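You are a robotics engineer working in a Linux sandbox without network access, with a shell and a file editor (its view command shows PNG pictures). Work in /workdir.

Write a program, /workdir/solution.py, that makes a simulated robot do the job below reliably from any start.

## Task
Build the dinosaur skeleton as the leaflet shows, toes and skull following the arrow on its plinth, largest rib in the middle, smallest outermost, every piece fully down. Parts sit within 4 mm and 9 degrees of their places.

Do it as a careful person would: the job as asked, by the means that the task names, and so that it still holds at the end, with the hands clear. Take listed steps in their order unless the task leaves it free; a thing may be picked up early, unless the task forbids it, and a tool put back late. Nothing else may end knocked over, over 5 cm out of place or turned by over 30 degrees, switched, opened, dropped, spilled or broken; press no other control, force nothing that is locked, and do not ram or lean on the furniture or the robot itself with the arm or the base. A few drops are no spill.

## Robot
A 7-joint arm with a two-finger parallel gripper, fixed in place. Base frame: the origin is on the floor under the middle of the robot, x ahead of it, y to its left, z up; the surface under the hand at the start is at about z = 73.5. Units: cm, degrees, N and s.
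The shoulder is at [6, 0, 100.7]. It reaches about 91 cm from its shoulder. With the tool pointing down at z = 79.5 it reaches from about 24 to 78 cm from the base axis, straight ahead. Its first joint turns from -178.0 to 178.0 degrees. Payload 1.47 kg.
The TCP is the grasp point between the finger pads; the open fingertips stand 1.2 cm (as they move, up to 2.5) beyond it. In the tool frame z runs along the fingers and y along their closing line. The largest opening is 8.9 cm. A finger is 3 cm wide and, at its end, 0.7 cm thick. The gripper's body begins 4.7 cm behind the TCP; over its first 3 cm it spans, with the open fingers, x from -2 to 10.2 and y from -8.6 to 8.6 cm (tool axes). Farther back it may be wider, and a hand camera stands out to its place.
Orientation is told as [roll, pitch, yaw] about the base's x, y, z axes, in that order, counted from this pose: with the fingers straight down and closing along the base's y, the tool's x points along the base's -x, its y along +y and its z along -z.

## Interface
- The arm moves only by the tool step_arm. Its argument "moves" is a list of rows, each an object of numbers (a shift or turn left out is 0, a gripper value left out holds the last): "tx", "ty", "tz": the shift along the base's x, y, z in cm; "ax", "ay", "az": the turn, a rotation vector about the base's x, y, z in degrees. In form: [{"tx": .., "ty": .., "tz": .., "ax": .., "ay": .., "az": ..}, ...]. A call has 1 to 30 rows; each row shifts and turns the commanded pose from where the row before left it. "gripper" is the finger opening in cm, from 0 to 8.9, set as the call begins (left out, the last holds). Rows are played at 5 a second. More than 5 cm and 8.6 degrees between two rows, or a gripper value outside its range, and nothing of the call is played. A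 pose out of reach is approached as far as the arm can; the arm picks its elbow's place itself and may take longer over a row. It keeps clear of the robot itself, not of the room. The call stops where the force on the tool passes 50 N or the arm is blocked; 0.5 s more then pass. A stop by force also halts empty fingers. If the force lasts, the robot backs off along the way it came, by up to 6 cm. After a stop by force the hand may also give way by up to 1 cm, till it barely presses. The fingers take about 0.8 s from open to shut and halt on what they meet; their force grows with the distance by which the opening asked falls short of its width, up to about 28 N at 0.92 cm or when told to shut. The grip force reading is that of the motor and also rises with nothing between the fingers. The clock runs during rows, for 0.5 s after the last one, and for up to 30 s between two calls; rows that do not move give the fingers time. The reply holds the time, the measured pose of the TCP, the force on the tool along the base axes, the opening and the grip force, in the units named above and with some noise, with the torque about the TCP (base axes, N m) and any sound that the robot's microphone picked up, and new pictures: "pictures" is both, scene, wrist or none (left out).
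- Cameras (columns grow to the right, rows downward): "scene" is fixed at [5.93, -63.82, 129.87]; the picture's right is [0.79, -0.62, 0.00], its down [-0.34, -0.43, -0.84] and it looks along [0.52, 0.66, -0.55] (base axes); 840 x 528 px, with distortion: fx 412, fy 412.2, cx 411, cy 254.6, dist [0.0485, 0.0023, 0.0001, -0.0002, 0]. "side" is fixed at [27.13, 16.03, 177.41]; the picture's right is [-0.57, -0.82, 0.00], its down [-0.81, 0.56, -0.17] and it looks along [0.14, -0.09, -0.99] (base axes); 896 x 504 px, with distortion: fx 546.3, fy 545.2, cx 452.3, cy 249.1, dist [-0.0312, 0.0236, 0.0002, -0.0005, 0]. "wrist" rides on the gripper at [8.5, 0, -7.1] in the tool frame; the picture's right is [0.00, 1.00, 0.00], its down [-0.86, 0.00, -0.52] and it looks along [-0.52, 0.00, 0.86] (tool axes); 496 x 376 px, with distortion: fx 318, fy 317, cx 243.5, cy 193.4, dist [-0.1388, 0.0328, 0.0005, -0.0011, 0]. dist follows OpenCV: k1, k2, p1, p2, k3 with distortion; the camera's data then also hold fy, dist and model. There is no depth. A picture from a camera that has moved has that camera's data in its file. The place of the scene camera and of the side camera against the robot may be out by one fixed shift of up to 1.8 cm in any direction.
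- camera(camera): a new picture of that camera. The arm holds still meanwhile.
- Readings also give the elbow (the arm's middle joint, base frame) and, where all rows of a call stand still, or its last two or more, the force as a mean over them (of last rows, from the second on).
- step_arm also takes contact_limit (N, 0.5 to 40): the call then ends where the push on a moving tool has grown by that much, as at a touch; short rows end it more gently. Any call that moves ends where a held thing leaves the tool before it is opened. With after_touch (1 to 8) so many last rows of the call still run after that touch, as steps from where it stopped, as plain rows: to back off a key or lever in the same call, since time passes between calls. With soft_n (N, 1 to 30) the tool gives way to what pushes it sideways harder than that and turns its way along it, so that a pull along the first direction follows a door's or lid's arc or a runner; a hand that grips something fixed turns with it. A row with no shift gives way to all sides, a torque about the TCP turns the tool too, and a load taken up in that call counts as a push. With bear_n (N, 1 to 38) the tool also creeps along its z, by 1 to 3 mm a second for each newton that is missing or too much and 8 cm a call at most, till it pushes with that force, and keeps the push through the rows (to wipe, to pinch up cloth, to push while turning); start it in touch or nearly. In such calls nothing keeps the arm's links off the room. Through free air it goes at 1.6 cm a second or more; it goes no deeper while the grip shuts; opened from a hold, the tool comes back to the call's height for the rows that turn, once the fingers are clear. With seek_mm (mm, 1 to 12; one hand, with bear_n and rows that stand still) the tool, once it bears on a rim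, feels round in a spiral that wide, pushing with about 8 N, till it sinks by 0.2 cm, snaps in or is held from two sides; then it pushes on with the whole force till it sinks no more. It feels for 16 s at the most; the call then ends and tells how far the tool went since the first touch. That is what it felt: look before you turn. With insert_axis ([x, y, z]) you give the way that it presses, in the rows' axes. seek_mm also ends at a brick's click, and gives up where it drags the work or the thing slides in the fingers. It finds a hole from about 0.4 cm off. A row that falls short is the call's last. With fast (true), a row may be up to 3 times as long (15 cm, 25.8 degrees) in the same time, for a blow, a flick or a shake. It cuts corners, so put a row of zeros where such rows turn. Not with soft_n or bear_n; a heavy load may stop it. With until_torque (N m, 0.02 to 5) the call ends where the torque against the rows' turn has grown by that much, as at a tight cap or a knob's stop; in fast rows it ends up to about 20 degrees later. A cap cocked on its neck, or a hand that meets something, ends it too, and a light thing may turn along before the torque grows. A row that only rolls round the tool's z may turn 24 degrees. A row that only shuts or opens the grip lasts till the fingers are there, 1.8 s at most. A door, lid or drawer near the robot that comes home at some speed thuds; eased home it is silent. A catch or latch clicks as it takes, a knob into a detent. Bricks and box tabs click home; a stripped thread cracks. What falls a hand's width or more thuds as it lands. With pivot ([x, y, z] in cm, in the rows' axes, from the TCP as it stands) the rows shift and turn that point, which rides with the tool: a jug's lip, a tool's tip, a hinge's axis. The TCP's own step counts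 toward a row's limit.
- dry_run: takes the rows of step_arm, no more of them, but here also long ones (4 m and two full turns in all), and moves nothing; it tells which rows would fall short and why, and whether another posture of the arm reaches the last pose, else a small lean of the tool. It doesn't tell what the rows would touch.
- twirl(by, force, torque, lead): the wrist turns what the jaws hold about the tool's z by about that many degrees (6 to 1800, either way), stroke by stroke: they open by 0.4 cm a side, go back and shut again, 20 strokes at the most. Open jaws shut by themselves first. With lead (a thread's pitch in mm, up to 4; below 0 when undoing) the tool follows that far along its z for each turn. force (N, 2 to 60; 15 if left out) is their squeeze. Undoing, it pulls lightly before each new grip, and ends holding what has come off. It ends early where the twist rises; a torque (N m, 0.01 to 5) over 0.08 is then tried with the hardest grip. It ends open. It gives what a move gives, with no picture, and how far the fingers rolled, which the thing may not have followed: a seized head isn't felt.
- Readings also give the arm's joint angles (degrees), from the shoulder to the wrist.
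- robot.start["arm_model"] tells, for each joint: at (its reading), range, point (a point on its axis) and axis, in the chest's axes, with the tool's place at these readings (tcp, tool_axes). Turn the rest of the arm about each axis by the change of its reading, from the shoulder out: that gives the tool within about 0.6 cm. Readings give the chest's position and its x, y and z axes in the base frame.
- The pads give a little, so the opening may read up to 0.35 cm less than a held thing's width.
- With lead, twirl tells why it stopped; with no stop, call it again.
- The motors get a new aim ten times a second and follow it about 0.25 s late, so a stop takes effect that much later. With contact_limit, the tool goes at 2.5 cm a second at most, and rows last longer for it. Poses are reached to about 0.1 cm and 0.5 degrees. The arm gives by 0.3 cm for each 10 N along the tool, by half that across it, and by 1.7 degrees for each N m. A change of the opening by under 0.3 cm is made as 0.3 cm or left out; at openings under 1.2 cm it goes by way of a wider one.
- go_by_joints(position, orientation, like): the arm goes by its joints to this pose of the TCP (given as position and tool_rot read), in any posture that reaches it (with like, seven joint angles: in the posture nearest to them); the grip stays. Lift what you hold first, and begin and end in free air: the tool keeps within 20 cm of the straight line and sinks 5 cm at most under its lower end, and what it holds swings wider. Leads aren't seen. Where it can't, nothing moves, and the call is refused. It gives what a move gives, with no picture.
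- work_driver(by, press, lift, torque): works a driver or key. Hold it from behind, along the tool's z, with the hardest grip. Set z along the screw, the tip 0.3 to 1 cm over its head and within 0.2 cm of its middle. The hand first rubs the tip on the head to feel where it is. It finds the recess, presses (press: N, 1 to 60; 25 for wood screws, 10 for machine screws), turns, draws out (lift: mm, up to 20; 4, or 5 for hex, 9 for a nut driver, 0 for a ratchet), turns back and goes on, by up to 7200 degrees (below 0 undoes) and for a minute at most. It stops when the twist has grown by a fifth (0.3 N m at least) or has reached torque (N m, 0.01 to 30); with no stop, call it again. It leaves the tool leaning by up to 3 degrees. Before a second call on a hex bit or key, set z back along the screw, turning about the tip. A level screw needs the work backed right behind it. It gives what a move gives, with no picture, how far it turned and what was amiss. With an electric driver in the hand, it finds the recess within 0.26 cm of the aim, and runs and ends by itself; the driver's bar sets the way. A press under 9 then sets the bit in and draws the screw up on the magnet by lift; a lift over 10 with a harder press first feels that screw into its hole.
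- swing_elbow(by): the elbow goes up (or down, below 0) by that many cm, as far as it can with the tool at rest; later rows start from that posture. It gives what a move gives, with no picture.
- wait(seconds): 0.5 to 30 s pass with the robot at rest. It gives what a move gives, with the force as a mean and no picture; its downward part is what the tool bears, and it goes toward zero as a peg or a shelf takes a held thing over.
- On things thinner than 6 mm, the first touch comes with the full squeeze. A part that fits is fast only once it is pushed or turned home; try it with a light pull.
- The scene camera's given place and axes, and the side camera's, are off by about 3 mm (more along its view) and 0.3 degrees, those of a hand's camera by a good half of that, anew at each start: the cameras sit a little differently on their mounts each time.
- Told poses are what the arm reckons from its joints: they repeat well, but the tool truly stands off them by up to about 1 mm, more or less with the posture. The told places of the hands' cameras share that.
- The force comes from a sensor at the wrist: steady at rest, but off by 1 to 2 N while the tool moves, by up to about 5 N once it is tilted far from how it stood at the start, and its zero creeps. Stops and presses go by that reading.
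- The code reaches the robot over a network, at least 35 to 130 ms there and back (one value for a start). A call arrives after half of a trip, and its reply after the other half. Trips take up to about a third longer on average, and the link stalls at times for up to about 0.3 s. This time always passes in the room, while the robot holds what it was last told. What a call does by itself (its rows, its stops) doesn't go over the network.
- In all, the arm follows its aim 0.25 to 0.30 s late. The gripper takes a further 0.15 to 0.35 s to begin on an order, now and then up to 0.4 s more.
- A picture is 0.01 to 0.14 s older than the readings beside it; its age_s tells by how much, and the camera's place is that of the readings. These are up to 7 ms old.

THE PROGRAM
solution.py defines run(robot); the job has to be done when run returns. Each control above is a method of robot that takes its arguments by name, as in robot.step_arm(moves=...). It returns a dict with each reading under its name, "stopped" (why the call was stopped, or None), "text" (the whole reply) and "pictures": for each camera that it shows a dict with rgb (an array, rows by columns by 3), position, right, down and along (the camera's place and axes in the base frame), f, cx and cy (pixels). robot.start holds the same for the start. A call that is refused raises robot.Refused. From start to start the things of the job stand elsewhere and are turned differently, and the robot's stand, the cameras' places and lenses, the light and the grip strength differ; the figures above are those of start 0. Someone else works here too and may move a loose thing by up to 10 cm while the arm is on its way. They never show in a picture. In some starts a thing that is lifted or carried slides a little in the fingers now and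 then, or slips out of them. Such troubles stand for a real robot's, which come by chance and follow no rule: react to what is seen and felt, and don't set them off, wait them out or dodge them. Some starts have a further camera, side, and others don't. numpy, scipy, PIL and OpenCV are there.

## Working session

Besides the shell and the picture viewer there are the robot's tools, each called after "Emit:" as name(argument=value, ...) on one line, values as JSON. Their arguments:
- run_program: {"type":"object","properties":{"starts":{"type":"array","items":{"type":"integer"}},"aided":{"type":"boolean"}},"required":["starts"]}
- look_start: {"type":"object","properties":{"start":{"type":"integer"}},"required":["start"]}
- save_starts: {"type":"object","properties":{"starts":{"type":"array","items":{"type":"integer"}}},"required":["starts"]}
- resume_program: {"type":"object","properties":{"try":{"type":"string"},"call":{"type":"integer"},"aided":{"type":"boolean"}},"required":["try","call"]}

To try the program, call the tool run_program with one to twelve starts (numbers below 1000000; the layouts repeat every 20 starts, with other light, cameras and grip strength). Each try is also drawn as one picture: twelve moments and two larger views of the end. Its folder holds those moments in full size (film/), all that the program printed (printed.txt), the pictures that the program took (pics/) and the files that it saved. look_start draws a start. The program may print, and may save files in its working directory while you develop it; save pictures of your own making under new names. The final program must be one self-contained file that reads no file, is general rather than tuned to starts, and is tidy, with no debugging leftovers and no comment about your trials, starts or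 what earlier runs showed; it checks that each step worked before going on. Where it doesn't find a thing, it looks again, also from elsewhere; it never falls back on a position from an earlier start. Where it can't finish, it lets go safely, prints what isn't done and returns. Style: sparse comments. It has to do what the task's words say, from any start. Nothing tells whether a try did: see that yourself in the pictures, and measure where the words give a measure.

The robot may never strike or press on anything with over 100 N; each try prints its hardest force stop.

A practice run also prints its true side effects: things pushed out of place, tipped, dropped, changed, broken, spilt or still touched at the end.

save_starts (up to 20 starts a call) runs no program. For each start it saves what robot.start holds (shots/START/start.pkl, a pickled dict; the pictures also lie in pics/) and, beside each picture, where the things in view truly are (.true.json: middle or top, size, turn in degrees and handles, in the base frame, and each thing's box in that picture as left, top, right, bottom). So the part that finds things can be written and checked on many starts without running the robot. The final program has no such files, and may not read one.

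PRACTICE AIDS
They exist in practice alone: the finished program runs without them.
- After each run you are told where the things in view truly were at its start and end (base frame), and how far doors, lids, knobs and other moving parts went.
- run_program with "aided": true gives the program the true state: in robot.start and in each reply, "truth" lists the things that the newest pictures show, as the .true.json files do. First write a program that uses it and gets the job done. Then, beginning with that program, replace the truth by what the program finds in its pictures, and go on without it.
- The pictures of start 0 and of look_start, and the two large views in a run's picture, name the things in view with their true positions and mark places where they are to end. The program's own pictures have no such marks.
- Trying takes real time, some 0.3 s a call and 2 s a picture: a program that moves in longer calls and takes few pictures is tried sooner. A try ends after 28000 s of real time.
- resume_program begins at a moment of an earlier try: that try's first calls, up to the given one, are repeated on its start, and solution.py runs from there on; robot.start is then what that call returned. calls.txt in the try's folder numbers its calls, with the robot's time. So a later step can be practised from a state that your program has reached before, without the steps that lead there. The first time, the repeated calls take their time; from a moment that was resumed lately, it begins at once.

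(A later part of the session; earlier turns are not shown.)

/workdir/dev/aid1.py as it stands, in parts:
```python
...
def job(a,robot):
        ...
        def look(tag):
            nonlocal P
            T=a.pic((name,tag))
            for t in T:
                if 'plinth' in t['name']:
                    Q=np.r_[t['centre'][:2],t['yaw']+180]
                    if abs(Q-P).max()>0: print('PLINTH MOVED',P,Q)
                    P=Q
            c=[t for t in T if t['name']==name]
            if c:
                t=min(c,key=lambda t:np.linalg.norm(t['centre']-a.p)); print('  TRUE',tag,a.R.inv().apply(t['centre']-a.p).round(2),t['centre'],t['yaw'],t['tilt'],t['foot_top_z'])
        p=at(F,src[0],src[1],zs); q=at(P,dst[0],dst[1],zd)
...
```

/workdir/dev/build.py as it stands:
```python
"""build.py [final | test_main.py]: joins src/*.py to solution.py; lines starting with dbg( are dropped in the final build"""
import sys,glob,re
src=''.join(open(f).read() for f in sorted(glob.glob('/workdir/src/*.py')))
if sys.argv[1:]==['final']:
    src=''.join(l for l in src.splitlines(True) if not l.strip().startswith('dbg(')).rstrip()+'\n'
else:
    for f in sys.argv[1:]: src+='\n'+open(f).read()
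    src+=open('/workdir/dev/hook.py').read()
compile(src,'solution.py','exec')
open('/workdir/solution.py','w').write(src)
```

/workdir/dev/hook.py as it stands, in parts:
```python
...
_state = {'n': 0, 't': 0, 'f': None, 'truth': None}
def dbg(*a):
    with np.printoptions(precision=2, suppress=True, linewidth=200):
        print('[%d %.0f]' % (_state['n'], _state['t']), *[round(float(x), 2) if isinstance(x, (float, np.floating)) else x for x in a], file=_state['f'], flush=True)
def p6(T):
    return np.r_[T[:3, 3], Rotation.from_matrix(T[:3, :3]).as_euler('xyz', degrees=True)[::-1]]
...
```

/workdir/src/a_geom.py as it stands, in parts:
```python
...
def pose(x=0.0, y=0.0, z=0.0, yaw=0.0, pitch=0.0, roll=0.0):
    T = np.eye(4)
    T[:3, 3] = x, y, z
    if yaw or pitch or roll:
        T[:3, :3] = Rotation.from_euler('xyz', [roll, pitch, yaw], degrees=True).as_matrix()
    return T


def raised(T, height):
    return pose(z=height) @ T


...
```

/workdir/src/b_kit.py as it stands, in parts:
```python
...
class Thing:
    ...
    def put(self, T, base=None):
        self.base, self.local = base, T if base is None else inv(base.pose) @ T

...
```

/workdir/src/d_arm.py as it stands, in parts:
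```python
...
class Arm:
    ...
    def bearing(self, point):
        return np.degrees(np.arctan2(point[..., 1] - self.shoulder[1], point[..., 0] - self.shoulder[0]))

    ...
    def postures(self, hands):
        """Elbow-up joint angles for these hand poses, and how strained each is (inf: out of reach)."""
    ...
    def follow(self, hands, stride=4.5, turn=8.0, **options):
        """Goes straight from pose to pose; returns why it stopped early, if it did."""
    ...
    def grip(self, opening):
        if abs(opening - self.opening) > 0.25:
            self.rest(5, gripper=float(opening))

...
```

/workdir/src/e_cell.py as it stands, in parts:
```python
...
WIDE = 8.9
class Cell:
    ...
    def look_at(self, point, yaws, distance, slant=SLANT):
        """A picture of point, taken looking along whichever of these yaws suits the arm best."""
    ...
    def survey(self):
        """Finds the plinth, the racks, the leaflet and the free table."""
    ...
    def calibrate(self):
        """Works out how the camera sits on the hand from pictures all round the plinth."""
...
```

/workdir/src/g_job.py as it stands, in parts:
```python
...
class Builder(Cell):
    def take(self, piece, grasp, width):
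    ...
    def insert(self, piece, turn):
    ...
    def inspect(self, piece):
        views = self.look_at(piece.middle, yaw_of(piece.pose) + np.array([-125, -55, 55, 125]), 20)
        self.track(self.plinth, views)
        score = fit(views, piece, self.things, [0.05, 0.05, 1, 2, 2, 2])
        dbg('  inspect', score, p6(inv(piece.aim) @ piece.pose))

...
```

```bash
cd /workdir && grep -v "track\|gripped" runs/014_start1/log.txt | cut -c1-100 | sed -n 5,200p; grep track runs/014_start1/log.txt | awk '{print $4,$5,$6}' | awk '{printf "%s ", ($1=="plinth")?$2:"r"$3}'
```

```text
[28 49] calibrate 6 1.0 [-0.06  0.03 -0.17  0.04  0.07 -0.12] [28.43 43.8  73.52 -9.55  0.    0.  ]
[28 49] ===== thin leg
[39 72]   in hand -0.05 1.0 [0.   0.01 0.02]
[41 74]   entry [-0.02  0.01 -0.02 -0.14  0.3  -0.1 ]
[42 75]   down -0.3 [ 0.01  0.05  1.03 -0.14  0.3  -0.1 ] True
[46 82]   inspect 0.93 [ 0.02  0.01  0.24 -0.3   0.34 -0.66]
[46 82] ===== thin leg
[57 104]   in hand -0.1 1.0 [0.   0.05 0.03]
[61 108]   entry [ 0.05 -0.03  0.01 -0.06  0.1  -0.3 ]
[62 110]   down -0.3 [ 0.04  0.03  0.02 -0.06  0.1  -0.2 ] True
[66 118]   inspect 0.93 [-0.01  0.01  0.28  0.04  0.26 -0.55]
[66 118] ===== thick leg
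[77 139]   in hand -0.05 1.0 [ 0.    0.02 -0.03]
[82 144]   entry [ 0.07  0.06 -0.02 -0.11 -0.   -0.2 ]
[83 146]   down -0.3 [ 0.03  0.06 -0.1  -0.11 -0.   -0.2 ] True
[87 153]   inspect 0.97 [-0.02  0.04  0.06 -0.29 -0.04 -0.21]
[87 153] ===== thick leg
[99 177]   in hand -0.05 1.0 [0.   0.01 0.09]
[100 178]   entry [-0.05 -0.    0.01 -0.45  0.1  -0.  ]
[101 180]   down -0.3 [-0.02 -0.    0.95 -0.45  0.2   0.  ] True
[105 187]   inspect 0.95 [ 0.01  0.03  0.12 -0.45  0.02 -0.23]
[105 187] ===== cross bar
[116 206]   in hand 0.2 1.0 [-0.    0.05 -0.25]
[116 206]   support 0.87 [ 0.    0.01 -0.  ]
[116 206]   support 0.73 [-0.01 -0.02 -0.  ]
[117 208]   entry [ 0.05  0.04 -0.01  0.27 -0.2  -0.  ]
[118 211]   down -0.3 [ 0.02  0.01 -0.25  0.27 -0.1   0.1 ] False
[122 218]   inspect 1.0 [ 0.01 -0.06 -0.01 -0.15  0.59 -0.66]
[122 218] ===== cross bar
[133 239]   in hand 0.35 1.0 [ 0.    0.04 -0.33]
[133 239]   support 0.96 [-0.02  0.01 -0.  ]
[133 239]   support 0.83 [-0.01  0.   -0.  ]
[138 244]   entry [-0.09 -0.05 -0.01  0.23  0.1  -0.2 ]
[139 248]   down -0.3 [-0.11 -0.06 -0.31  0.23  0.1  -0.2 ] False
[143 254]   inspect 0.98 [ 0.04 -0.   -0.03  0.2   0.59 -0.63]
[143 254] ===== backbone
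[154 277]   in hand 0 1.0 [0.   0.   0.13]
[154 277]   support 0.98 [-0.02  0.02 -0.  ]
[154 277]   support 0.0 [0. 0. 0.]
[155 278]   entry [ 0.02  0.03  0.05 -0.28  0.    0.1 ]
[156 281]   down -0.3 [ 0.06  0.04  0.09 -0.28  0.    0.1 ] True
[160 289]   inspect 0.99 [ 0.03  0.04 -0.05 -0.16 -0.02  0.08]
[160 289] ===== large rib
[171 310]   in hand 0.1 1.0 [-0.    0.02 -0.19]
[171 310]   support 0.97 [0.03 0.07 0.  ]
[173 312]   entry [-0.03 -0.02 -0.01 -0.05 -0.2  -0.2 ]
[174 315]   down 0.2 [-0.04 -0.02  0.18 -0.05  0.3   0.  ] False
[178 322]   inspect 0.83 [ 0.07 -0.06 -0.01 -0.09  0.05 -0.16]
[178 322] ===== medium rib
[189 341]   in hand 0.1 1.0 [ 0.    0.04 -0.14]
[189 341]   support 0.98 [ 0.03  0.07 -0.  ]
[190 343]   entry [-0.   -0.09 -0.02  0.03 -0.   -0.5 ]
[191 345]   down 0.4 [-0.03 -0.11  0.46  0.03 -0.   -0.5 ] False
[195 352]   inspect 0.99 [ 0.08 -0.04 -0.02 -0.25 -0.09 -0.23]
[195 352] ===== medium rib
[206 375]   in hand 0.1 1.0 [-0.    0.01 -0.13]
[206 375]   support 0.99 [0.03 0.08 0.  ]
[208 377]   entry [ 0.03 -0.04 -0.03 -0.12 -0.   -0.  ]
[209 380]   down 0.35 [-0.01 -0.01  0.32 -0.12 -0.   -0.  ] False
[213 387]   inspect 1.0 [ 0.08 -0.03  0.   -0.34  0.03 -0.36]
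[213 387] ===== small rib
[225 408]   in hand -0.05 1.0 [-0.    0.02  0.07]
[225 408]   support 0.97 [ 0.03  0.07 -0.  ]
[226 411]   entry [-0.01  0.01  0.04 -0.03 -0.   -0.  ]
[227 413]   down 0.55 [-0.02 -0.01  0.51 -0.03  0.1   0.  ] False
[231 420]   inspect 0.98 [ 0.05 -0.05 -0.03  0.04  0.04 -0.16]
[231 420] ===== small rib
[242 442]   in hand 0.75 1.0 [-0.    0.03 -0.73]
[242 442]   support 1.0 [0.03 0.08 0.  ]
[246 446]   entry [ 0.03 -0.01  0.    0.07 -0.1  -0.2 ]
[247 449]   down -0.3 [ 0.05 -0.03 -0.25  0.07 -0.1  -0.2 ] False
[251 456]   inspect 0.98 [ 0.07 -0.06  0.04  1.32  0.28 -0.18]
[251 456] ===== tail bone
[261 477] travel [ 15.29  42.9   86.89 -99.6    0.1    0.  ] [ 44.3  -0.6  33.3 130.2   0.5  50.3  -
[262 478]   in hand 0.0 0.0 [-0.  0. -0.]
[262 478]   support 1.0 [0.01 0.08 0.  ]
[263 479]   entry [ 0.03  0.03 -0.   -0.23 -0.2  -0.1 ]
[264 482]   down 0.5 [-0.03  0.03  0.63 -0.23 -0.2  -0.1 ] False
[267 487] travel [  14.04   45.13   92.13 -154.57    0.      0.  ] [ 46.2  -1.   33.5 121.5   0.6  5
[268 488]   inspect 1.0 [ 0.09 -0.01 -0.06 -0.03 -0.05 -0.43]
[268 488] ===== tail bone
[280 512]   in hand 0.0 0.0 [-0.  0. -0.]
[280 512]   support 1.0 [0.02 0.06 0.  ]
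[281 514]   entry [ 0.01 -0.   -0.03  0.18 -0.1  -0.2 ]
[282 516]   down 0.4 [-0.05  0.01  0.44  0.18 -0.1  -0.2 ] False
[285 522] travel [  16.82   44.66   93.31 -154.58    0.      0.  ] [ 45.8  -1.7  30.2 120.2   1.3  6
[286 523]   inspect 1.0 [ 0.05 -0.05 -0.05  0.09 -0.21 -0.16]
[286 523] ===== skull
[297 546]   in hand -0.2 0.0 [-0.   0.   0.2]
[297 546]   support 0.97 [ 0.02  0.04 -0.  ]
[298 548]   entry [ 0.    0.   -0.   -0.14 -0.3  -0.1 ]
[299 550]   down 0.15 [-0.02  0.04  0.14 -0.14 -0.3  -0.2 ] False
[303 557]   inspect 1.0 [0.01 0.05 0.1  1.05 0.34 0.05]
[303 557] cpu 10.49
r0.66 r0.78 1.0 1.0 r0.78 r0.85 1.0 0.99 r0.81 r0.79 1.0 0.96 r0.86 r0.78 0.99 0.99 r0.92 r0.65 0.95 0.99 r0.91 r0.84 0.99 0.99 r0.83 r0.7 0.99 1.0 r0.95 r0.95 0.97 0.99 r0.91 r0.89 1.0 0.99 r0.9 r0.95 0.98 1.0 r0.83 r0.9 0.99 1.0 r0.92 r0.94 1.0 0.97 r0.89 r0.9 1.0 1.0 r0.93 r0.93 1.0 1.0 r0.85 r0.84 1.0 0.99 
```

View /workdir/runs/014_start1/film.png

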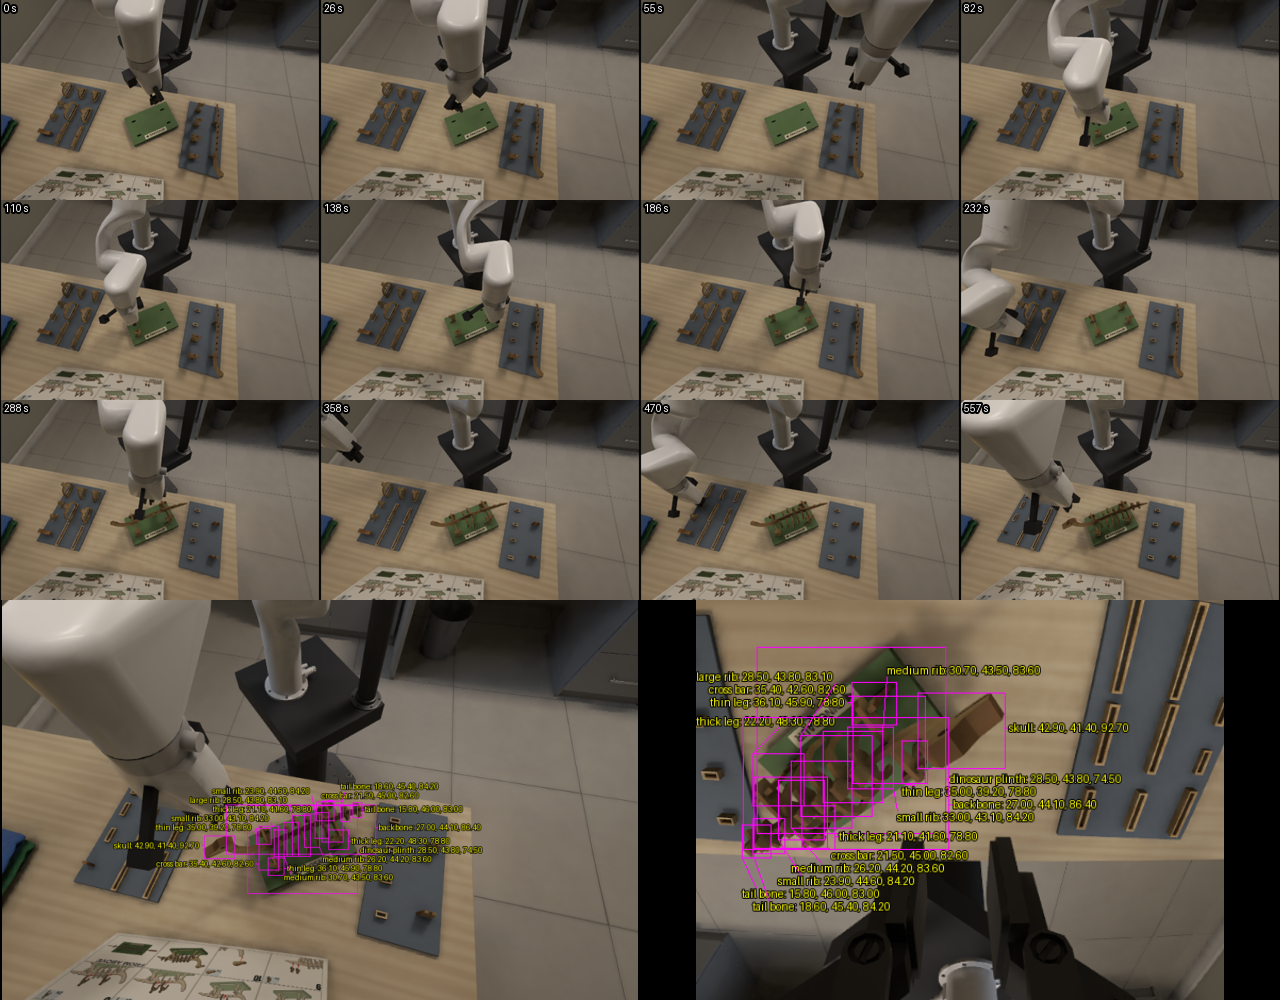

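```bash
cd /workdir && cat > dev/t_drop.py <<'E'


def run(robot):
    b = Builder(robot)
    b.survey()
    b.calibrate()
    for n, piece in enumerate(b.pieces):
        dbg('=====', piece.name)
        options = [(piece.hold @ pose(yaw=flip), turn) for flip in (0, 180) for turn in piece.turns]
        first, cost = b.arm.postures([piece.pose @ grasp for grasp, _ in options])
        last, more = b.arm.postures([piece.seat.pose @ turn @ grasp for grasp, turn in options])
        grasp, turn = options[np.argmin(cost + more + abs(first - last)[:, 6] / 400)]
        try:
            b.take(piece, grasp, 2 * piece.shape.half)
            t0, h0 = _state['t'], b.arm.hand
            b.insert(piece, turn)
            b.inspect(piece)
        except Dropped:
            dbg('DROPPED', n, piece.name, 'dt', _state['t'] - t0, 'from', p6(h0)[:3], 'at', p6(b.arm.hand)[:3], 'to', p6(piece.seat.pose)[:3])
            spot = piece.middle * [1, 1, 0] + [0, 0, b.table + 1]
            piece.put(None)
            b.arm.follow([raised(b.arm.hand, 8)])
            b.arm.grip(WIDE)
            for turn in (-135, -45, 45, 135):
                b.look_at(spot, [b.arm.bearing(spot) + 180 + turn], 28, 25)
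            same = [t for t in _state['truth'] if t['name'] == piece.name]
            others = [p.middle for p in b.pieces if p.name == piece.name and p.known]
            same.sort(key=lambda t: -min([norm(np.array(t['centre']) - o) for o in others] + [99]))
            t = same[0]
            dbg('TRUE', t['centre'], t['yaw'], t.get('tilt'), t['foot_top_z'], 'away', norm((np.array(t['centre']) - spot)[:2]))
            spot = np.array(t['centre'])
            for turn in (135, 45, -45, -135):
                b.look_at(spot, [b.arm.bearing(spot) + 180 + turn], 18, 30)
            return
E
python3 dev/build.py dev/t_drop.py
```

```text
(no output)
```

Emit:
run_program(starts=[200,201,202,203,204,205,206,207,208,209,210,211], aided=true)

```text
start 200: the program ran to its end; ended at 360 s after 201 calls; force stops 0; side effects: none; picture: runs/015_start200/film.png
truly, at the start (base frame, cm): dinosaur plinth middle [39.3, 2.8, 74.5], turned 2.0 degrees; thin leg middle [33.6, 29.0, 78.8], turned -87.0 degrees; thin leg middle [40.6, 29.4, 78.8], turned -87.0 degrees; thick leg middle [47.6, 29.6, 78.8], turned -87.0 degrees; thick leg middle [54.6, 29.9, 78.8], turned -87.0 degrees; cross bar middle [55.3, -20.6, 75.6], turned -98.0 degrees; cross bar middle [54.4, -27.5, 75.6], turned -98.0 degrees; backbone middle [43.5, 37.8, 81.2], turned -177.0 degrees; small rib middle [35.6, -18.0, 77.6], turned -98.0 degrees; medium rib middle [33.8, -31.9, 78.1], turned -98.0 degrees; large rib middle [44.6, -26.2, 78.7], turned -98.0 degrees; medium rib middle [45.6, -19.3, 78.1], turned -98.0 degrees; small rib middle [34.7, -24.9, 77.6], turned -98.0 degrees; tail bone middle [41.2, -32.8, 76.1], turned -98.0 degrees; tail bone middle [47.7,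 -33.7, 76.1], turned -98.0 degrees; skull middle [54.7, -34.0, 77.0], turned -98.0 degrees
truly, at the end (base frame, cm): dinosaur plinth middle [39.3, 2.8, 74.5], turned 2.0 degrees; thin leg middle [32.2, -0.8, 78.8], turned 1.0 degrees; thin leg middle [32.0, 6.0, 78.8], turned 2.0 degrees; thick leg middle [46.3, -0.4, 78.8], turned 1.0 degrees; thick leg middle [46.1, 6.4, 78.8], turned 1.0 degrees; cross bar middle [32.3, 2.6, 82.6], turned 2.0 degrees; cross bar middle [46.3, 3.0, 82.6], turned 2.0 degrees; backbone middle [40.8, 2.9, 86.4], turned 2.0 degrees; small rib middle [35.6, -18.0, 77.7], turned -98.0 degrees; medium rib middle [33.8, -31.9, 78.1], turned -98.0 degrees; large rib middle [44.6, -25.1, 78.7], turned -94.0 degrees; medium rib middle [45.6, -19.3, 78.1], turned -98.0 degrees; small rib middle [34.7, -24.9, 77.7], turned -98.0 degrees; tail bone middle [41.2, -32.8, 76.1], turned -98.0 degrees; tail bone middle [47.7, -33.7, 76.1], turned -98.0 degrees; skull middle [54.7, -34.0, 77.0], turned -98.0 degrees

start 201: the program ran to its end; ended at 539 s after 298 calls; force stops 0; side effects: none; picture: runs/015_start201/film.png
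truly, at the start (base frame, cm): dinosaur plinth middle [28.5, 43.8, 74.5], turned 170.0 degrees; thin leg middle [7.4, 51.1, 78.8], turned -48.0 degrees; thin leg middle [12.6, 55.8, 78.8], turned -48.0 degrees; thick leg middle [17.9, 60.4, 78.8], turned -48.0 degrees; thick leg middle [23.0, 65.1, 78.8], turned -48.0 degrees; cross bar middle [58.0, 31.9, 75.6], turned -47.0 degrees; cross bar middle [62.8, 26.7, 75.6], turned -47.0 degrees; backbone middle [9.4, 64.1, 81.2], turned -138.0 degrees; small rib middle [43.5, 18.4, 77.6], turned -47.0 degrees; medium rib middle [53.0, 8.1, 78.1], turned -47.0 degrees; large rib middle [55.6, 20.1, 78.7], turned -47.0 degrees; medium rib middle [50.8, 25.2, 78.1], turned -47.0 degrees; small rib middle [48.3, 13.3, 77.6], turned -47.0 degrees; tail bone middle [58.5, 13.2, 76.1], turned -47.0 degrees; tail bone middle [63.3, 17.6, 76.1], turned -47.0 degrees; skull middle [68.0, 22.9, 77.0], turned -47.0 degrees
truly, at the end (base frame, cm): dinosaur plinth middle [28.5, 43.8, 74.5], turned 170.0 degrees; thin leg middle [35.6, 45.8, 79.1], turned 170.0 degrees; thin leg middle [34.5, 39.1, 79.1], turned 170.0 degrees; thick leg middle [22.6, 48.2, 79.0], turned 171.0 degrees; thick leg middle [21.5, 41.5, 79.0], turned 171.0 degrees; cross bar middle [34.3, 42.5, 83.8], turned -9.0 degrees; cross bar middle [22.4, 44.8, 82.8], turned -9.0 degrees; backbone middle [25.9, 43.8, 87.5], turned 171.0 degrees; small rib middle [32.1, 42.9, 86.1], turned -9.0 degrees; medium rib middle [25.2, 44.0, 84.7], turned -9.0 degrees; large rib middle [25.6, 45.8, 75.7], turned -110.0 degrees; medium rib middle [29.7, 43.3, 84.8], turned -9.0 degrees; small rib middle [22.9, 44.3, 85.2], turned -9.0 degrees; tail bone middle [14.8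, 45.5, 83.8], turned -9.0 degrees; tail bone middle [17.6, 45.1, 85.1], turned -9.0 degrees; skull middle [41.7, 43.8, 74.4], turned -62.0 degrees

start 202: the program ran to its end; ended at 520 s after 300 calls; force stops 0; side effects: none; picture: runs/015_start202/film.png
truly, at the start (base frame, cm): dinosaur plinth middle [42.7, -0.3, 74.5], turned 24.0 degrees; thin leg middle [27.6, 26.8, 78.8], turned -81.0 degrees; thin leg middle [34.5, 28.0, 78.8], turned -81.0 degrees; thick leg middle [41.4, 28.9, 78.8], turned -81.0 degrees; thick leg middle [48.3, 30.0, 78.8], turned -81.0 degrees; cross bar middle [48.8, -19.1, 75.6], turned -85.0 degrees; cross bar middle [49.3, -26.1, 75.6], turned -85.0 degrees; backbone middle [36.4, 36.7, 81.2], turned -171.0 degrees; small rib middle [29.0, -20.8, 77.6], turned -85.0 degrees; medium rib middle [30.2, -34.7, 78.1], turned -85.0 degrees; large rib middle [39.6, -26.9, 78.7], turned -85.0 degrees; medium rib middle [39.0, -19.9, 78.1], turned -85.0 degrees; small rib middle [29.6, -27.7, 77.6], turned -85.0 degrees; tail bone middle [37.7, -34.1, 76.1], turned -85.0 degrees; tail bone middle [44.1, -33.6, 76.1], turned -85.0 degrees; skull middle [51.1, -32.3, 77.0], turned -85.0 degrees
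truly, at the end (base frame, cm): dinosaur plinth middle [42.7, -0.3, 74.5], turned 24.0 degrees; thin leg middle [37.5, -6.1, 78.8], turned 24.0 degrees; thin leg middle [34.7, 0.1, 78.8], turned 24.0 degrees; thick leg middle [50.3, -0.5, 78.8], turned 24.0 degrees; thick leg middle [47.8, 5.8, 78.8], turned 23.0 degrees; cross bar middle [36.3, -2.7, 82.6], turned -156.0 degrees; cross bar middle [49.2, 2.6, 83.6], turned -159.0 degrees; backbone middle [44.0, 0.8, 87.4], turned 19.0 degrees; small rib middle [38.2, -1.2, 85.2], turned -161.0 degrees; medium rib middle [44.7, 1.0, 84.6], turned 19.0 degrees; large rib middle [42.6, 0.3, 84.1], turned -161.0 degrees; medium rib middle [40.4, -0.5, 84.6], turned -160.0 degrees; small rib middle [46.9, 1.8, 85.2], turned 19.0 degrees; tail bone middle [54.7, 4.5, 84.0], turned 19.0 degrees; tail bone middle [52.0, 3.6, 85.2], turned 19.0 degrees; skull middle [28.5, -6.4, 76.0], turned 24.0 degrees

start 203: the program ran to its end; ended at 544 s after 301 calls; force stops 0; side effects: none; picture: runs/015_start203/film.png
truly, at the start (base frame, cm): dinosaur plinth middle [45.5, 7.1, 74.5], turned -37.0 degrees; thin leg middle [32.9, 30.9, 78.8], turned -98.0 degrees; thin leg middle [39.9, 30.0, 78.8], turned -98.0 degrees; thick leg middle [46.8, 28.9, 78.8], turned -98.0 degrees; thick leg middle [53.7, 27.9, 78.8], turned -98.0 degrees; cross bar middle [53.5, -20.1, 75.6], turned -92.0 degrees; cross bar middle [53.2, -27.1, 75.6], turned -92.0 degrees; backbone middle [44.3, 37.7, 81.2], turned 172.0 degrees; small rib middle [33.7, -19.4, 77.6], turned -92.0 degrees; medium rib middle [33.2, -33.4, 78.1], turned -92.0 degrees; large rib middle [43.4, -26.8, 78.7], turned -92.0 degrees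; medium rib middle [43.7, -19.8, 78.1], turned -92.0 degrees; small rib middle [33.4, -26.4, 77.6], turned -92.0 degrees; tail bone middle [40.7, -33.6, 76.1], turned -92.0 degrees; tail bone middle [47.2, -33.9, 76.1], turned -92.0 degrees; skull middle [54.2, -33.5, 77.0], turned -92.0 degrees
truly, at the end (base frame, cm): dinosaur plinth middle [45.5, 7.1, 74.5], turned -37.0 degrees; thin leg middle [37.7, 8.7, 78.8], turned -36.0 degrees; thin leg middle [41.8, 14.1, 78.8], turned -37.0 degrees; thick leg middle [49.0, 0.2, 78.8], turned -37.0 degrees; thick leg middle [53.1, 5.7, 78.8], turned -37.0 degrees; cross bar middle [39.9, 11.3, 82.6], turned -37.0 degrees; cross bar middle [51.1, 3.0, 82.6], turned -37.0 degrees; backbone middle [46.7, 6.2, 86.4], turned -37.0 degrees; small rib middle [41.8, 9.9, 84.2], turned -37.0 degrees; medium rib middle [47.4, 5.7, 83.6], turned -37.0 degrees; large rib middle [45.5, 7.2, 83.1], turned -37.0 degrees; medium rib middle [43.7, 8.5, 83.6], turned -36.0 degrees; small rib middle [49.2, 4.3, 84.2], turned -37.0 degrees; tail bone middle [55.7, -0.6, 83.0], turned -36.0 degrees; tail bone middle [53.5, 1.1, 84.2], turned -37.0 degrees; skull middle [33.9, 15.9, 92.8], turned -37.0 degrees

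start 204: the program ran to its end; ended at 562 s after 309 calls; force stops 0; side effects: none; picture: runs/015_start204/film.png
truly, at the start (base frame, cm): dinosaur plinth middle [40.2, 35.5, 74.5], turned -85.0 degrees; thin leg middle [7.4, 44.5, 78.8], turned -46.0 degrees; thin leg middle [12.4, 49.4, 78.8], turned -46.0 degrees; thick leg middle [17.6, 54.1, 78.8], turned -46.0 degrees; thick leg middle [22.6, 59.0, 78.8], turned -46.0 degrees; cross bar middle [60.1, 24.8, 75.6], turned -52.0 degrees; cross bar middle [64.4, 19.3, 75.6], turned -52.0 degrees; backbone middle [9.1, 57.7, 81.2], turned -136.0 degrees; small rib middle [44.6, 12.5, 77.6], turned -52.0 degrees; medium rib middle [53.3, 1.5, 78.1], turned -52.0 degrees; large rib middle [56.8, 13.2, 78.7], turned -52.0 degrees; medium rib middle [52.4, 18.7, 78.1], turned -52.0 degrees; small rib middle [48.9, 7.0, 77.6], turned -52.0 degrees; tail bone middle [59.2, 6.2, 76.1], turned -52.0 degrees; tail bone middle [64.2, 10.2, 76.1], turned -52.0 degrees; skull middle [69.3, 15.1, 77.0], turned -52.0 degrees
truly, at the end (base frame, cm): dinosaur plinth middle [40.2, 35.5, 74.5], turned -85.0 degrees; thin leg middle [36.3, 42.2, 78.8], turned -85.0 degrees; thin leg middle [43.0, 42.8, 78.8], turned -85.0 degrees; thick leg middle [37.4, 28.4, 78.8], turned -85.0 degrees; thick leg middle [44.2, 29.0, 78.8], turned -85.0 degrees; cross bar middle [39.7, 42.0, 82.6], turned -85.0 degrees; cross bar middle [40.8, 28.7, 82.6], turned -85.0 degrees; backbone middle [40.4, 33.9, 87.0], turned -85.0 degrees; small rib middle [39.9, 39.8, 84.4], turned -85.0 degrees; medium rib middle [40.5, 32.9, 84.4], turned -86.0 degrees; large rib middle [40.3, 35.1, 83.6], turned -85.0 degrees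; medium rib middle [40.1, 37.4, 84.0], turned -85.0 degrees; small rib middle [40.7, 30.6, 85.1], turned -85.0 degrees; tail bone middle [41.4, 22.4, 84.5], turned -85.0 degrees; tail bone middle [41.1, 25.3, 85.5], turned -87.0 degrees; skull middle [36.3, 47.5, 75.9], turned -64.0 degrees

start 205: the program ran to its end; ended at 532 s after 289 calls; force stops 0; side effects: none; picture: runs/015_start205/film.png
truly, at the start (base frame, cm): dinosaur plinth middle [35.7, 26.3, 74.5], turned 117.0 degrees; thin leg middle [11.4, 42.7, 78.8], turned -53.0 degrees; thin leg middle [17.0, 46.9, 78.8], turned -53.0 degrees; thick leg middle [22.6, 51.0, 78.8], turned -53.0 degrees; thick leg middle [28.2, 55.2, 78.8], turned -53.0 degrees; cross bar middle [63.3, 19.6, 75.6], turned -50.0 degrees; cross bar middle [67.8, 14.2, 75.6], turned -50.0 degrees; backbone middle [14.6, 55.5, 81.2], turned -143.0 degrees; small rib middle [48.1, 6.9, 77.6], turned -50.0 degrees; medium rib middle [57.1, -3.9, 78.1], turned -50.0 degrees; large rib middle [60.3, 7.9, 78.7], turned -50.0 degrees; medium rib middle [55.8, 13.3, 78.1], turned -50.0 degrees; small rib middle [52.6, 1.5, 77.6], turned -50.0 degrees; tail bone middle [62.8, 1.0, 76.1], turned -50.0 degrees; tail bone middle [67.8, 5.1, 76.1], turned -50.0 degrees; skull middle [72.8, 10.1, 77.0], turned -50.0 degrees
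truly, at the end (base frame, cm): dinosaur plinth middle [35.7, 26.3, 74.5], turned 117.0 degrees; thin leg middle [42.2, 21.6, 78.8], turned 117.0 degrees; thin leg middle [31.5, 17.6, 75.3], turned 118.0 degrees; thick leg middle [35.5, 34.1, 78.8], turned 117.0 degrees; thick leg middle [29.5, 30.9, 78.8], turned 117.0 degrees; cross bar middle [39.7, 20.2, 80.0], turned -61.0 degrees; cross bar middle [32.4, 32.5, 82.6], turned -63.0 degrees; backbone middle [35.0, 27.3, 85.8], turned 116.0 degrees; small rib middle [38.9, 24.9, 76.4], turned -47.0 degrees; medium rib middle [34.6, 28.2, 83.2], turned -64.0 degrees; large rib middle [35.5, 26.2, 82.4], turned -63.0 degrees; medium rib middle [37.8, 24.5, 77.0], turned -24.0 degrees; small rib middle [33.5, 30.3, 84.7], turned -63.0 degrees; tail bone middle [64.7, 5.8, 75.7], turned -40.0 degrees; tail bone middle [67.9, 5.1, 76.1], turned -50.0 degrees; skull middle [72.8, 10.0, 77.0], turned -50.0 degrees

start 206: the program ran to its end; ended at 223 s after 124 calls; force stops 0; side effects: rib board is still touched; picture: runs/015_start206/film.png
truly, at the start (base frame, cm): dinosaur plinth middle [38.7, 36.2, 74.5], turned 158.0 degrees; thin leg middle [12.5, 50.6, 78.8], turned -47.0 degrees; thin leg middle [17.6, 55.3, 78.8], turned -47.0 degrees; thick leg middle [22.8, 59.9, 78.8], turned -47.0 degrees; thick leg middle [28.0, 64.7, 78.8], turned -47.0 degrees; cross bar middle [63.0, 27.7, 75.6], turned -52.0 degrees; cross bar middle [67.4, 22.2, 75.6], turned -52.0 degrees; backbone middle [14.4, 63.6, 81.2], turned -137.0 degrees; small rib middle [47.5, 15.5, 77.6], turned -52.0 degrees; medium rib middle [56.1, 4.4, 78.1], turned -52.0 degrees; large rib middle [59.7, 16.1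, 78.7], turned -52.0 degrees; medium rib middle [55.3, 21.6, 78.1], turned -52.0 degrees; small rib middle [51.8, 9.9, 77.6], turned -52.0 degrees; tail bone middle [62.0, 9.1, 76.1], turned -52.0 degrees; tail bone middle [67.1, 13.1, 76.1], turned -52.0 degrees; skull middle [72.2, 17.9, 77.0], turned -52.0 degrees
truly, at the end (base frame, cm): dinosaur plinth middle [38.7, 36.2, 74.5], turned 158.0 degrees; thin leg middle [46.7, 36.6, 78.8], turned 158.0 degrees; thin leg middle [44.0, 30.4, 78.8], turned 157.0 degrees; thick leg middle [33.6, 42.1, 78.8], turned 158.0 degrees; thick leg middle [31.0, 35.7, 78.8], turned 158.0 degrees; cross bar middle [45.2, 33.6, 82.6], turned -22.0 degrees; cross bar middle [67.5, 22.0, 75.6], turned -52.0 degrees; backbone middle [14.4, 63.6, 81.2], turned -137.0 degrees; small rib middle [47.5, 15.5, 77.7], turned -52.0 degrees; medium rib middle [56.1, 4.4, 78.1], turned -52.0 degrees; large rib middle [59.7, 16.0, 78.7], turned -52.0 degrees; medium rib middle [55.4, 21.6, 78.1], turned -52.0 degrees; small rib middle [51.8, 9.9, 77.7], turned -52.0 degrees; tail bone middle [62.0, 9.0, 76.1], turned -52.0 degrees; tail bone middle [67.2, 13.0, 76.1], turned -52.0 degrees; skull middle [72.3, 17.7, 77.0], turned -52.0 degrees
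Traceback (most recent call last):
  File "solution.py", line 978, in run
    try: _run(r)
         ~~~~^^^
  File "solution.py", line 931, in run
    b.take(piece, grasp, 2 * piece.shape.half)
    ~~~~~~^^^^^^^^^^^^^^^^^^^^^^^^^^^^^^^^^^^^
  File "solution.py", line 813, in take
    raise Trouble('the fingers missed it')
<run_path>.Trouble: the fingers missed it

start 207: the program ran to its end; ended at 160 s after 84 calls; force stops 0; side effects: none; picture: runs/015_start207/film.png
truly, at the start (base frame, cm): dinosaur plinth middle [35.0, 46.2, 74.5], turned -146.0 degrees; thin leg middle [14.7, 52.7, 78.8], turned -36.0 degrees; thin leg middle [18.8, 58.4, 78.8], turned -36.0 degrees; thick leg middle [23.0, 64.0, 78.8], turned -36.0 degrees; thick leg middle [27.1, 69.7, 78.8], turned -36.0 degrees; cross bar middle [62.7, 35.4, 75.6], turned -43.0 degrees; cross bar middle [67.9, 30.7, 75.6], turned -43.0 degrees; backbone middle [14.0, 66.0, 81.2], turned -126.0 degrees; small rib middle [49.3, 20.8, 77.6], turned -43.0 degrees; medium rib middle [59.6, 11.4, 78.1], turned -43.0 degrees; large rib middle [61.3, 23.5, 78.7], turned -43.0 degrees; medium rib middle [56.1, 28.2, 78.1], turned -43.0 degrees; small rib middle [54.5, 16.1, 77.6], turned -43.0 degrees; tail bone middle [64.7, 16.9, 76.1], turned -43.0 degrees; tail bone middle [69.1, 21.7, 76.1], turned -43.0 degrees; skull middle [73.4, 27.3, 77.0], turned -43.0 degrees
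truly, at the end (base frame, cm): dinosaur plinth middle [35.0, 46.2, 74.5], turned -146.0 degrees; thin leg middle [39.0, 53.0, 78.8], turned -146.0 degrees; thin leg middle [42.8, 47.4, 78.8], turned -146.0 degrees; thick leg middle [27.3, 45.0, 78.8], turned -146.0 degrees; thick leg middle [27.1, 69.6, 78.8], turned -36.0 degrees; cross bar middle [62.7, 35.4, 75.6], turned -43.0 degrees; cross bar middle [67.9, 30.7, 75.6], turned -43.0 degrees; backbone middle [14.0, 65.9, 81.2], turned -126.0 degrees; small rib middle [49.3, 20.8, 77.6], turned -43.0 degrees; medium rib middle [59.6, 11.4, 78.1], turned -43.0 degrees; large rib middle [61.3, 23.5, 78.7], turned -43.0 degrees; medium rib middle [56.1, 28.2, 78.1], turned -43.0 degrees; small rib middle [54.5, 16.1, 77.6], turned -43.0 degrees; tail bone middle [64.7, 16.9, 76.1], turned -43.0 degrees; tail bone middle [69.1, 21.7, 76.1], turned -43.0 degrees; skull middle [73.4, 27.3, 77.0], turned -43.0 degrees
Traceback (most recent call last):
  File "solution.py", line 978, in run
    try: _run(r)
         ~~~~^^^
  File "solution.py", line 931, in run
    b.take(piece, grasp, 2 * piece.shape.half)
    ~~~~~~^^^^^^^^^^^^^^^^^^^^^^^^^^^^^^^^^^^^
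  File "solution.py", line 799, in take
    self.travel(raised(goal, max(top + 1.5, self.table + 11) - goal[2, 3]))
    ~~~~~~~~~~~^^^^^^^^^^^^^^^^^^^^^^^^^^^^^^^^^^^^^^^^^^^^^^^^^^^^^^^^^^^^
  File "solution.py", line 695, in travel
    raise Trouble(f'the arm fell short: {stopped or "out of reach"}')
<run_path>.Trouble: the arm fell short: out of reach

start 208: the program ran to its end; ended at 523 s after 298 calls; force stops 0; side effects: none; picture: runs/015_start208/film.png
truly, at the start (base frame, cm): dinosaur plinth middle [32.4, 35.8, 74.5], turned -10.0 degrees; thin leg middle [8.3, 48.5, 78.8], turned -44.0 degrees; thin leg middle [13.1, 53.5, 78.8], turned -44.0 degrees; thick leg middle [18.1, 58.5, 78.8], turned -44.0 degrees; thick leg middle [22.9, 63.5, 78.8], turned -44.0 degrees; cross bar middle [55.8, 26.7, 75.6], turned -50.0 degrees; cross bar middle [60.3, 21.3, 75.6], turned -50.0 degrees; backbone middle [9.4, 61.6, 81.2], turned -134.0 degrees; small rib middle [40.6, 14.1, 77.6], turned -50.0 degrees; medium rib middle [49.5, 3.3, 78.1], turned -50.0 degrees; large rib middle [52.8, 15.0, 78.7], turned -50.0 degrees; medium rib middle [48.3, 20.4, 78.1], turned -50.0 degrees; small rib middle [45.1, 8.7, 77.6], turned -50.0 degrees; tail bone middle [55.3, 8.1, 76.1], turned -50.0 degrees; tail bone middle [60.3, 12.2, 76.1], turned -50.0 degrees; skull middle [65.3, 17.2, 77.0], turned -50.0 degrees
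truly, at the end (base frame, cm): dinosaur plinth middle [32.4, 35.8, 74.5], turned -10.0 degrees; thin leg middle [24.7, 33.8, 78.8], turned -10.0 degrees; thin leg middle [25.9, 40.5, 78.8], turned -10.0 degrees; thick leg middle [38.6, 31.2, 78.8], turned -11.0 degrees; thick leg middle [39.9, 37.9, 78.8], turned -11.0 degrees; cross bar middle [25.5, 37.1, 82.6], turned -10.0 degrees; cross bar middle [39.3, 34.6, 82.6], turned -10.0 degrees; backbone middle [33.9, 35.6, 86.4], turned -10.0 degrees; small rib middle [27.9, 36.7, 84.2], turned -11.0 degrees; medium rib middle [34.7, 35.5, 83.6], turned -10.0 degrees; large rib middle [32.4, 35.9, 83.1], turned -10.0 degrees; medium rib middle [30.2, 36.3, 83.6], turned -10.0 degrees; small rib middle [36.9, 35.0, 84.2], turned -10.0 degrees; tail bone middle [45.0, 33.6, 83.0], turned -10.0 degrees; tail bone middle [42.3, 34.1, 84.2], turned -10.0 degrees; skull middle [18.0, 38.4, 92.7], turned -10.0 degrees

start 209: the program ran to its end; ended at 192 s after 112 calls; force stops 0; side effects: rib board is still touched; picture: runs/015_start209/film.png
truly, at the start (base frame, cm): dinosaur plinth middle [37.5, 4.3, 74.5], turned -122.0 degrees; thin leg middle [32.9, 24.0, 78.8], turned -84.0 degrees; thin leg middle [39.9, 24.8, 78.8], turned -84.0 degrees; thick leg middle [46.8, 25.4, 78.8], turned -84.0 degrees; thick leg middle [53.8, 26.2, 78.8], turned -84.0 degrees; cross bar middle [52.9, -25.0, 75.6], turned -92.0 degrees; cross bar middle [52.6, -32.0, 75.6], turned -92.0 degrees; backbone middle [42.2, 33.4, 81.2], turned -174.0 degrees; small rib middle [33.1, -24.2, 77.6], turned -92.0 degrees; medium rib middle [32.5, -38.2, 78.1], turned -92.0 degrees; large rib middle [42.8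, -31.6, 78.7], turned -92.0 degrees; medium rib middle [43.1, -24.6, 78.1], turned -92.0 degrees; small rib middle [32.8, -31.2, 77.6], turned -92.0 degrees; tail bone middle [40.0, -38.5, 76.1], turned -92.0 degrees; tail bone middle [46.5, -38.8, 76.1], turned -92.0 degrees; skull middle [53.5, -38.4, 77.0], turned -92.0 degrees
truly, at the end (base frame, cm): dinosaur plinth middle [37.5, 4.3, 74.5], turned -122.0 degrees; thin leg middle [38.4, 12.2, 78.8], turned -122.0 degrees; thin leg middle [44.2, 8.7, 78.8], turned -122.0 degrees; thick leg middle [30.9, 0.2, 78.8], turned -122.0 degrees; thick leg middle [36.8, -3.4, 78.8], turned -122.0 degrees; cross bar middle [52.9, -25.0, 75.6], turned -92.0 degrees; cross bar middle [52.6, -32.0, 75.6], turned -92.0 degrees; backbone middle [42.2, 33.4, 81.2], turned -174.0 degrees; small rib middle [33.1, -24.2, 77.7], turned -92.0 degrees; medium rib middle [32.5, -38.2, 78.1], turned -92.0 degrees; large rib middle [42.8, -31.6, 78.7], turned -92.0 degrees; medium rib middle [43.1, -24.6, 78.1], turned -92.0 degrees; small rib middle [32.8, -31.2, 77.7], turned -92.0 degrees; tail bone middle [40.0, -38.5, 76.1], turned -92.0 degrees; tail bone middle [46.5, -38.8, 76.1], turned -92.0 degrees; skull middle [53.5, -38.4, 77.0], turned -92.0 degrees
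Traceback (most recent call last):
  File "solution.py", line 978, in run
    try: _run(r)
         ~~~~^^^
  File "solution.py", line 931, in run
    b.take(piece, grasp, 2 * piece.shape.half)
    ~~~~~~^^^^^^^^^^^^^^^^^^^^^^^^^^^^^^^^^^^^
  File "solution.py", line 813, in take
    raise Trouble('the fingers missed it')
<run_path>.Trouble: the fingers missed it

start 210: the program ran to its end; ended at 198 s after 112 calls; force stops 0; side effects: rib board is still touched; picture: runs/015_start210/film.png
truly, at the start (base frame, cm): dinosaur plinth middle [39.4, 38.0, 74.5], turned 95.0 degrees; thin leg middle [17.8, 44.9, 78.8], turned -41.0 degrees; thin leg middle [22.4, 50.1, 78.8], turned -41.0 degrees; thick leg middle [27.1, 55.3, 78.8], turned -41.0 degrees; thick leg middle [31.8, 60.5, 78.8], turned -41.0 degrees; cross bar middle [63.8, 25.2, 75.6], turned -44.0 degrees; cross bar middle [68.9, 20.3, 75.6], turned -44.0 degrees; backbone middle [18.3, 58.1, 81.2], turned -131.0 degrees; small rib middle [50.1, 10.9, 77.6], turned -44.0 degrees; medium rib middle [60.2, 1.2, 78.1], turned -44.0 degrees; large rib middle [62.1, 13.3, 78.7], turned -44.0 degrees; medium rib middle [57.1, 18.1, 78.1], turned -44.0 degrees; small rib middle [55.2, 6.0, 77.6], turned -44.0 degrees; tail bone middle [65.4, 6.6, 76.1], turned -44.0 degrees; tail bone middle [69.9, 11.3, 76.1], turned -44.0 degrees; skull middle [74.3, 16.8, 77.0], turned -44.0 degrees
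truly, at the end (base frame, cm): dinosaur plinth middle [39.4, 38.0, 74.5], turned 95.0 degrees; thin leg middle [43.4, 31.2, 78.8], turned 94.0 degrees; thin leg middle [36.6, 30.6, 78.8], turned 95.0 degrees; thick leg middle [42.1, 45.3, 78.8], turned 95.0 degrees; thick leg middle [35.4, 44.7, 78.8], turned 95.0 degrees; cross bar middle [63.8, 25.2, 75.6], turned -44.0 degrees; cross bar middle [68.9, 20.4, 75.6], turned -44.0 degrees; backbone middle [18.3, 58.0, 81.2], turned -131.0 degrees; small rib middle [50.1, 10.9, 77.7], turned -44.0 degrees; medium rib middle [60.2, 1.2, 78.1], turned -44.0 degrees; large rib middle [62.1, 13.3, 78.7], turned -44.0 degrees; medium rib middle [57.0, 18.1, 78.1], turned -44.0 degrees; small rib middle [55.2, 6.1, 77.7], turned -44.0 degrees; tail bone middle [65.4, 6.6, 76.1], turned -44.0 degrees; tail bone middle [69.9, 11.3, 76.1], turned -44.0 degrees; skull middle [74.3, 16.9, 77.0], turned -44.0 degrees
Traceback (most recent call last):
  File "solution.py", line 978, in run
    try: _run(r)
         ~~~~^^^
  File "solution.py", line 931, in run
    b.take(piece, grasp, 2 * piece.shape.half)
    ~~~~~~^^^^^^^^^^^^^^^^^^^^^^^^^^^^^^^^^^^^
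  File "solution.py", line 813, in take
    raise Trouble('the fingers missed it')
<run_path>.Trouble: the fingers missed it

start 211: the program ran to its end; ended at 561 s after 300 calls; force stops 0; side effects: none; picture: runs/015_start211/film.png
truly, at the start (base frame, cm): dinosaur plinth middle [32.4, -7.4, 74.5], turned 136.0 degrees; thin leg middle [30.4, 15.1, 78.8], turned -91.0 degrees; thin leg middle [37.4, 15.0, 78.8], turned -91.0 degrees; thick leg middle [44.4, 14.8, 78.8], turned -91.0 degrees; thick leg middle [51.4, 14.7, 78.8], turned -91.0 degrees; cross bar middle [49.8, -34.0, 75.6], turned -90.0 degrees; cross bar middle [49.8, -41.0, 75.6], turned -90.0 degrees; backbone middle [40.8, 23.3, 81.2], turned 179.0 degrees; small rib middle [30.0, -34.0, 77.6], turned -90.0 degrees; medium rib middle [30.0, -48.0, 78.1], turned -90.0 degrees; large rib middle [40.0, -41.0, 78.7], turned -90.0 degrees; medium rib middle [40.0, -34.0, 78.1], turned -90.0 degrees; small rib middle [30.0, -41.0, 77.6], turned -90.0 degrees; tail bone middle [37.5, -48.0, 76.1], turned -90.0 degrees; tail bone middle [44.0, -48.0, 76.1], turned -90.0 degrees; skull middle [51.0, -47.3, 77.0], turned -90.0 degrees
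truly, at the end (base frame, cm): dinosaur plinth middle [32.4, -7.4, 74.5], turned 136.0 degrees; thin leg middle [39.9, -10.0, 78.8], turned 136.0 degrees; thin leg middle [35.2, -14.8, 78.8], turned 136.0 degrees; thick leg middle [29.8, -0.1, 78.8], turned 136.0 degrees; thick leg middle [25.1, -5.0, 78.8], turned 136.0 degrees; cross bar middle [37.4, -12.3, 82.6], turned -44.0 degrees; cross bar middle [27.4, -2.5, 82.6], turned -44.0 degrees; backbone middle [31.4, -6.3, 86.4], turned 136.0 degrees; small rib middle [35.7, -10.6, 84.2], turned -44.0 degrees; medium rib middle [30.8, -5.7, 83.6], turned -44.0 degrees; large rib middle [32.4, -7.3, 83.1], turned -44.0 degrees; medium rib middle [34.1, -9.0, 83.6], turned -45.0 degrees; small rib middle [29.1, -4.2, 84.2], turned -44.0 degrees; tail bone middle [23.3, 1.6, 83.0], turned -44.0 degrees; tail bone middle [25.3, -0.4, 84.2], turned -44.0 degrees; skull middle [42.9, -17.6, 92.7], turned 136.0 degrees
```

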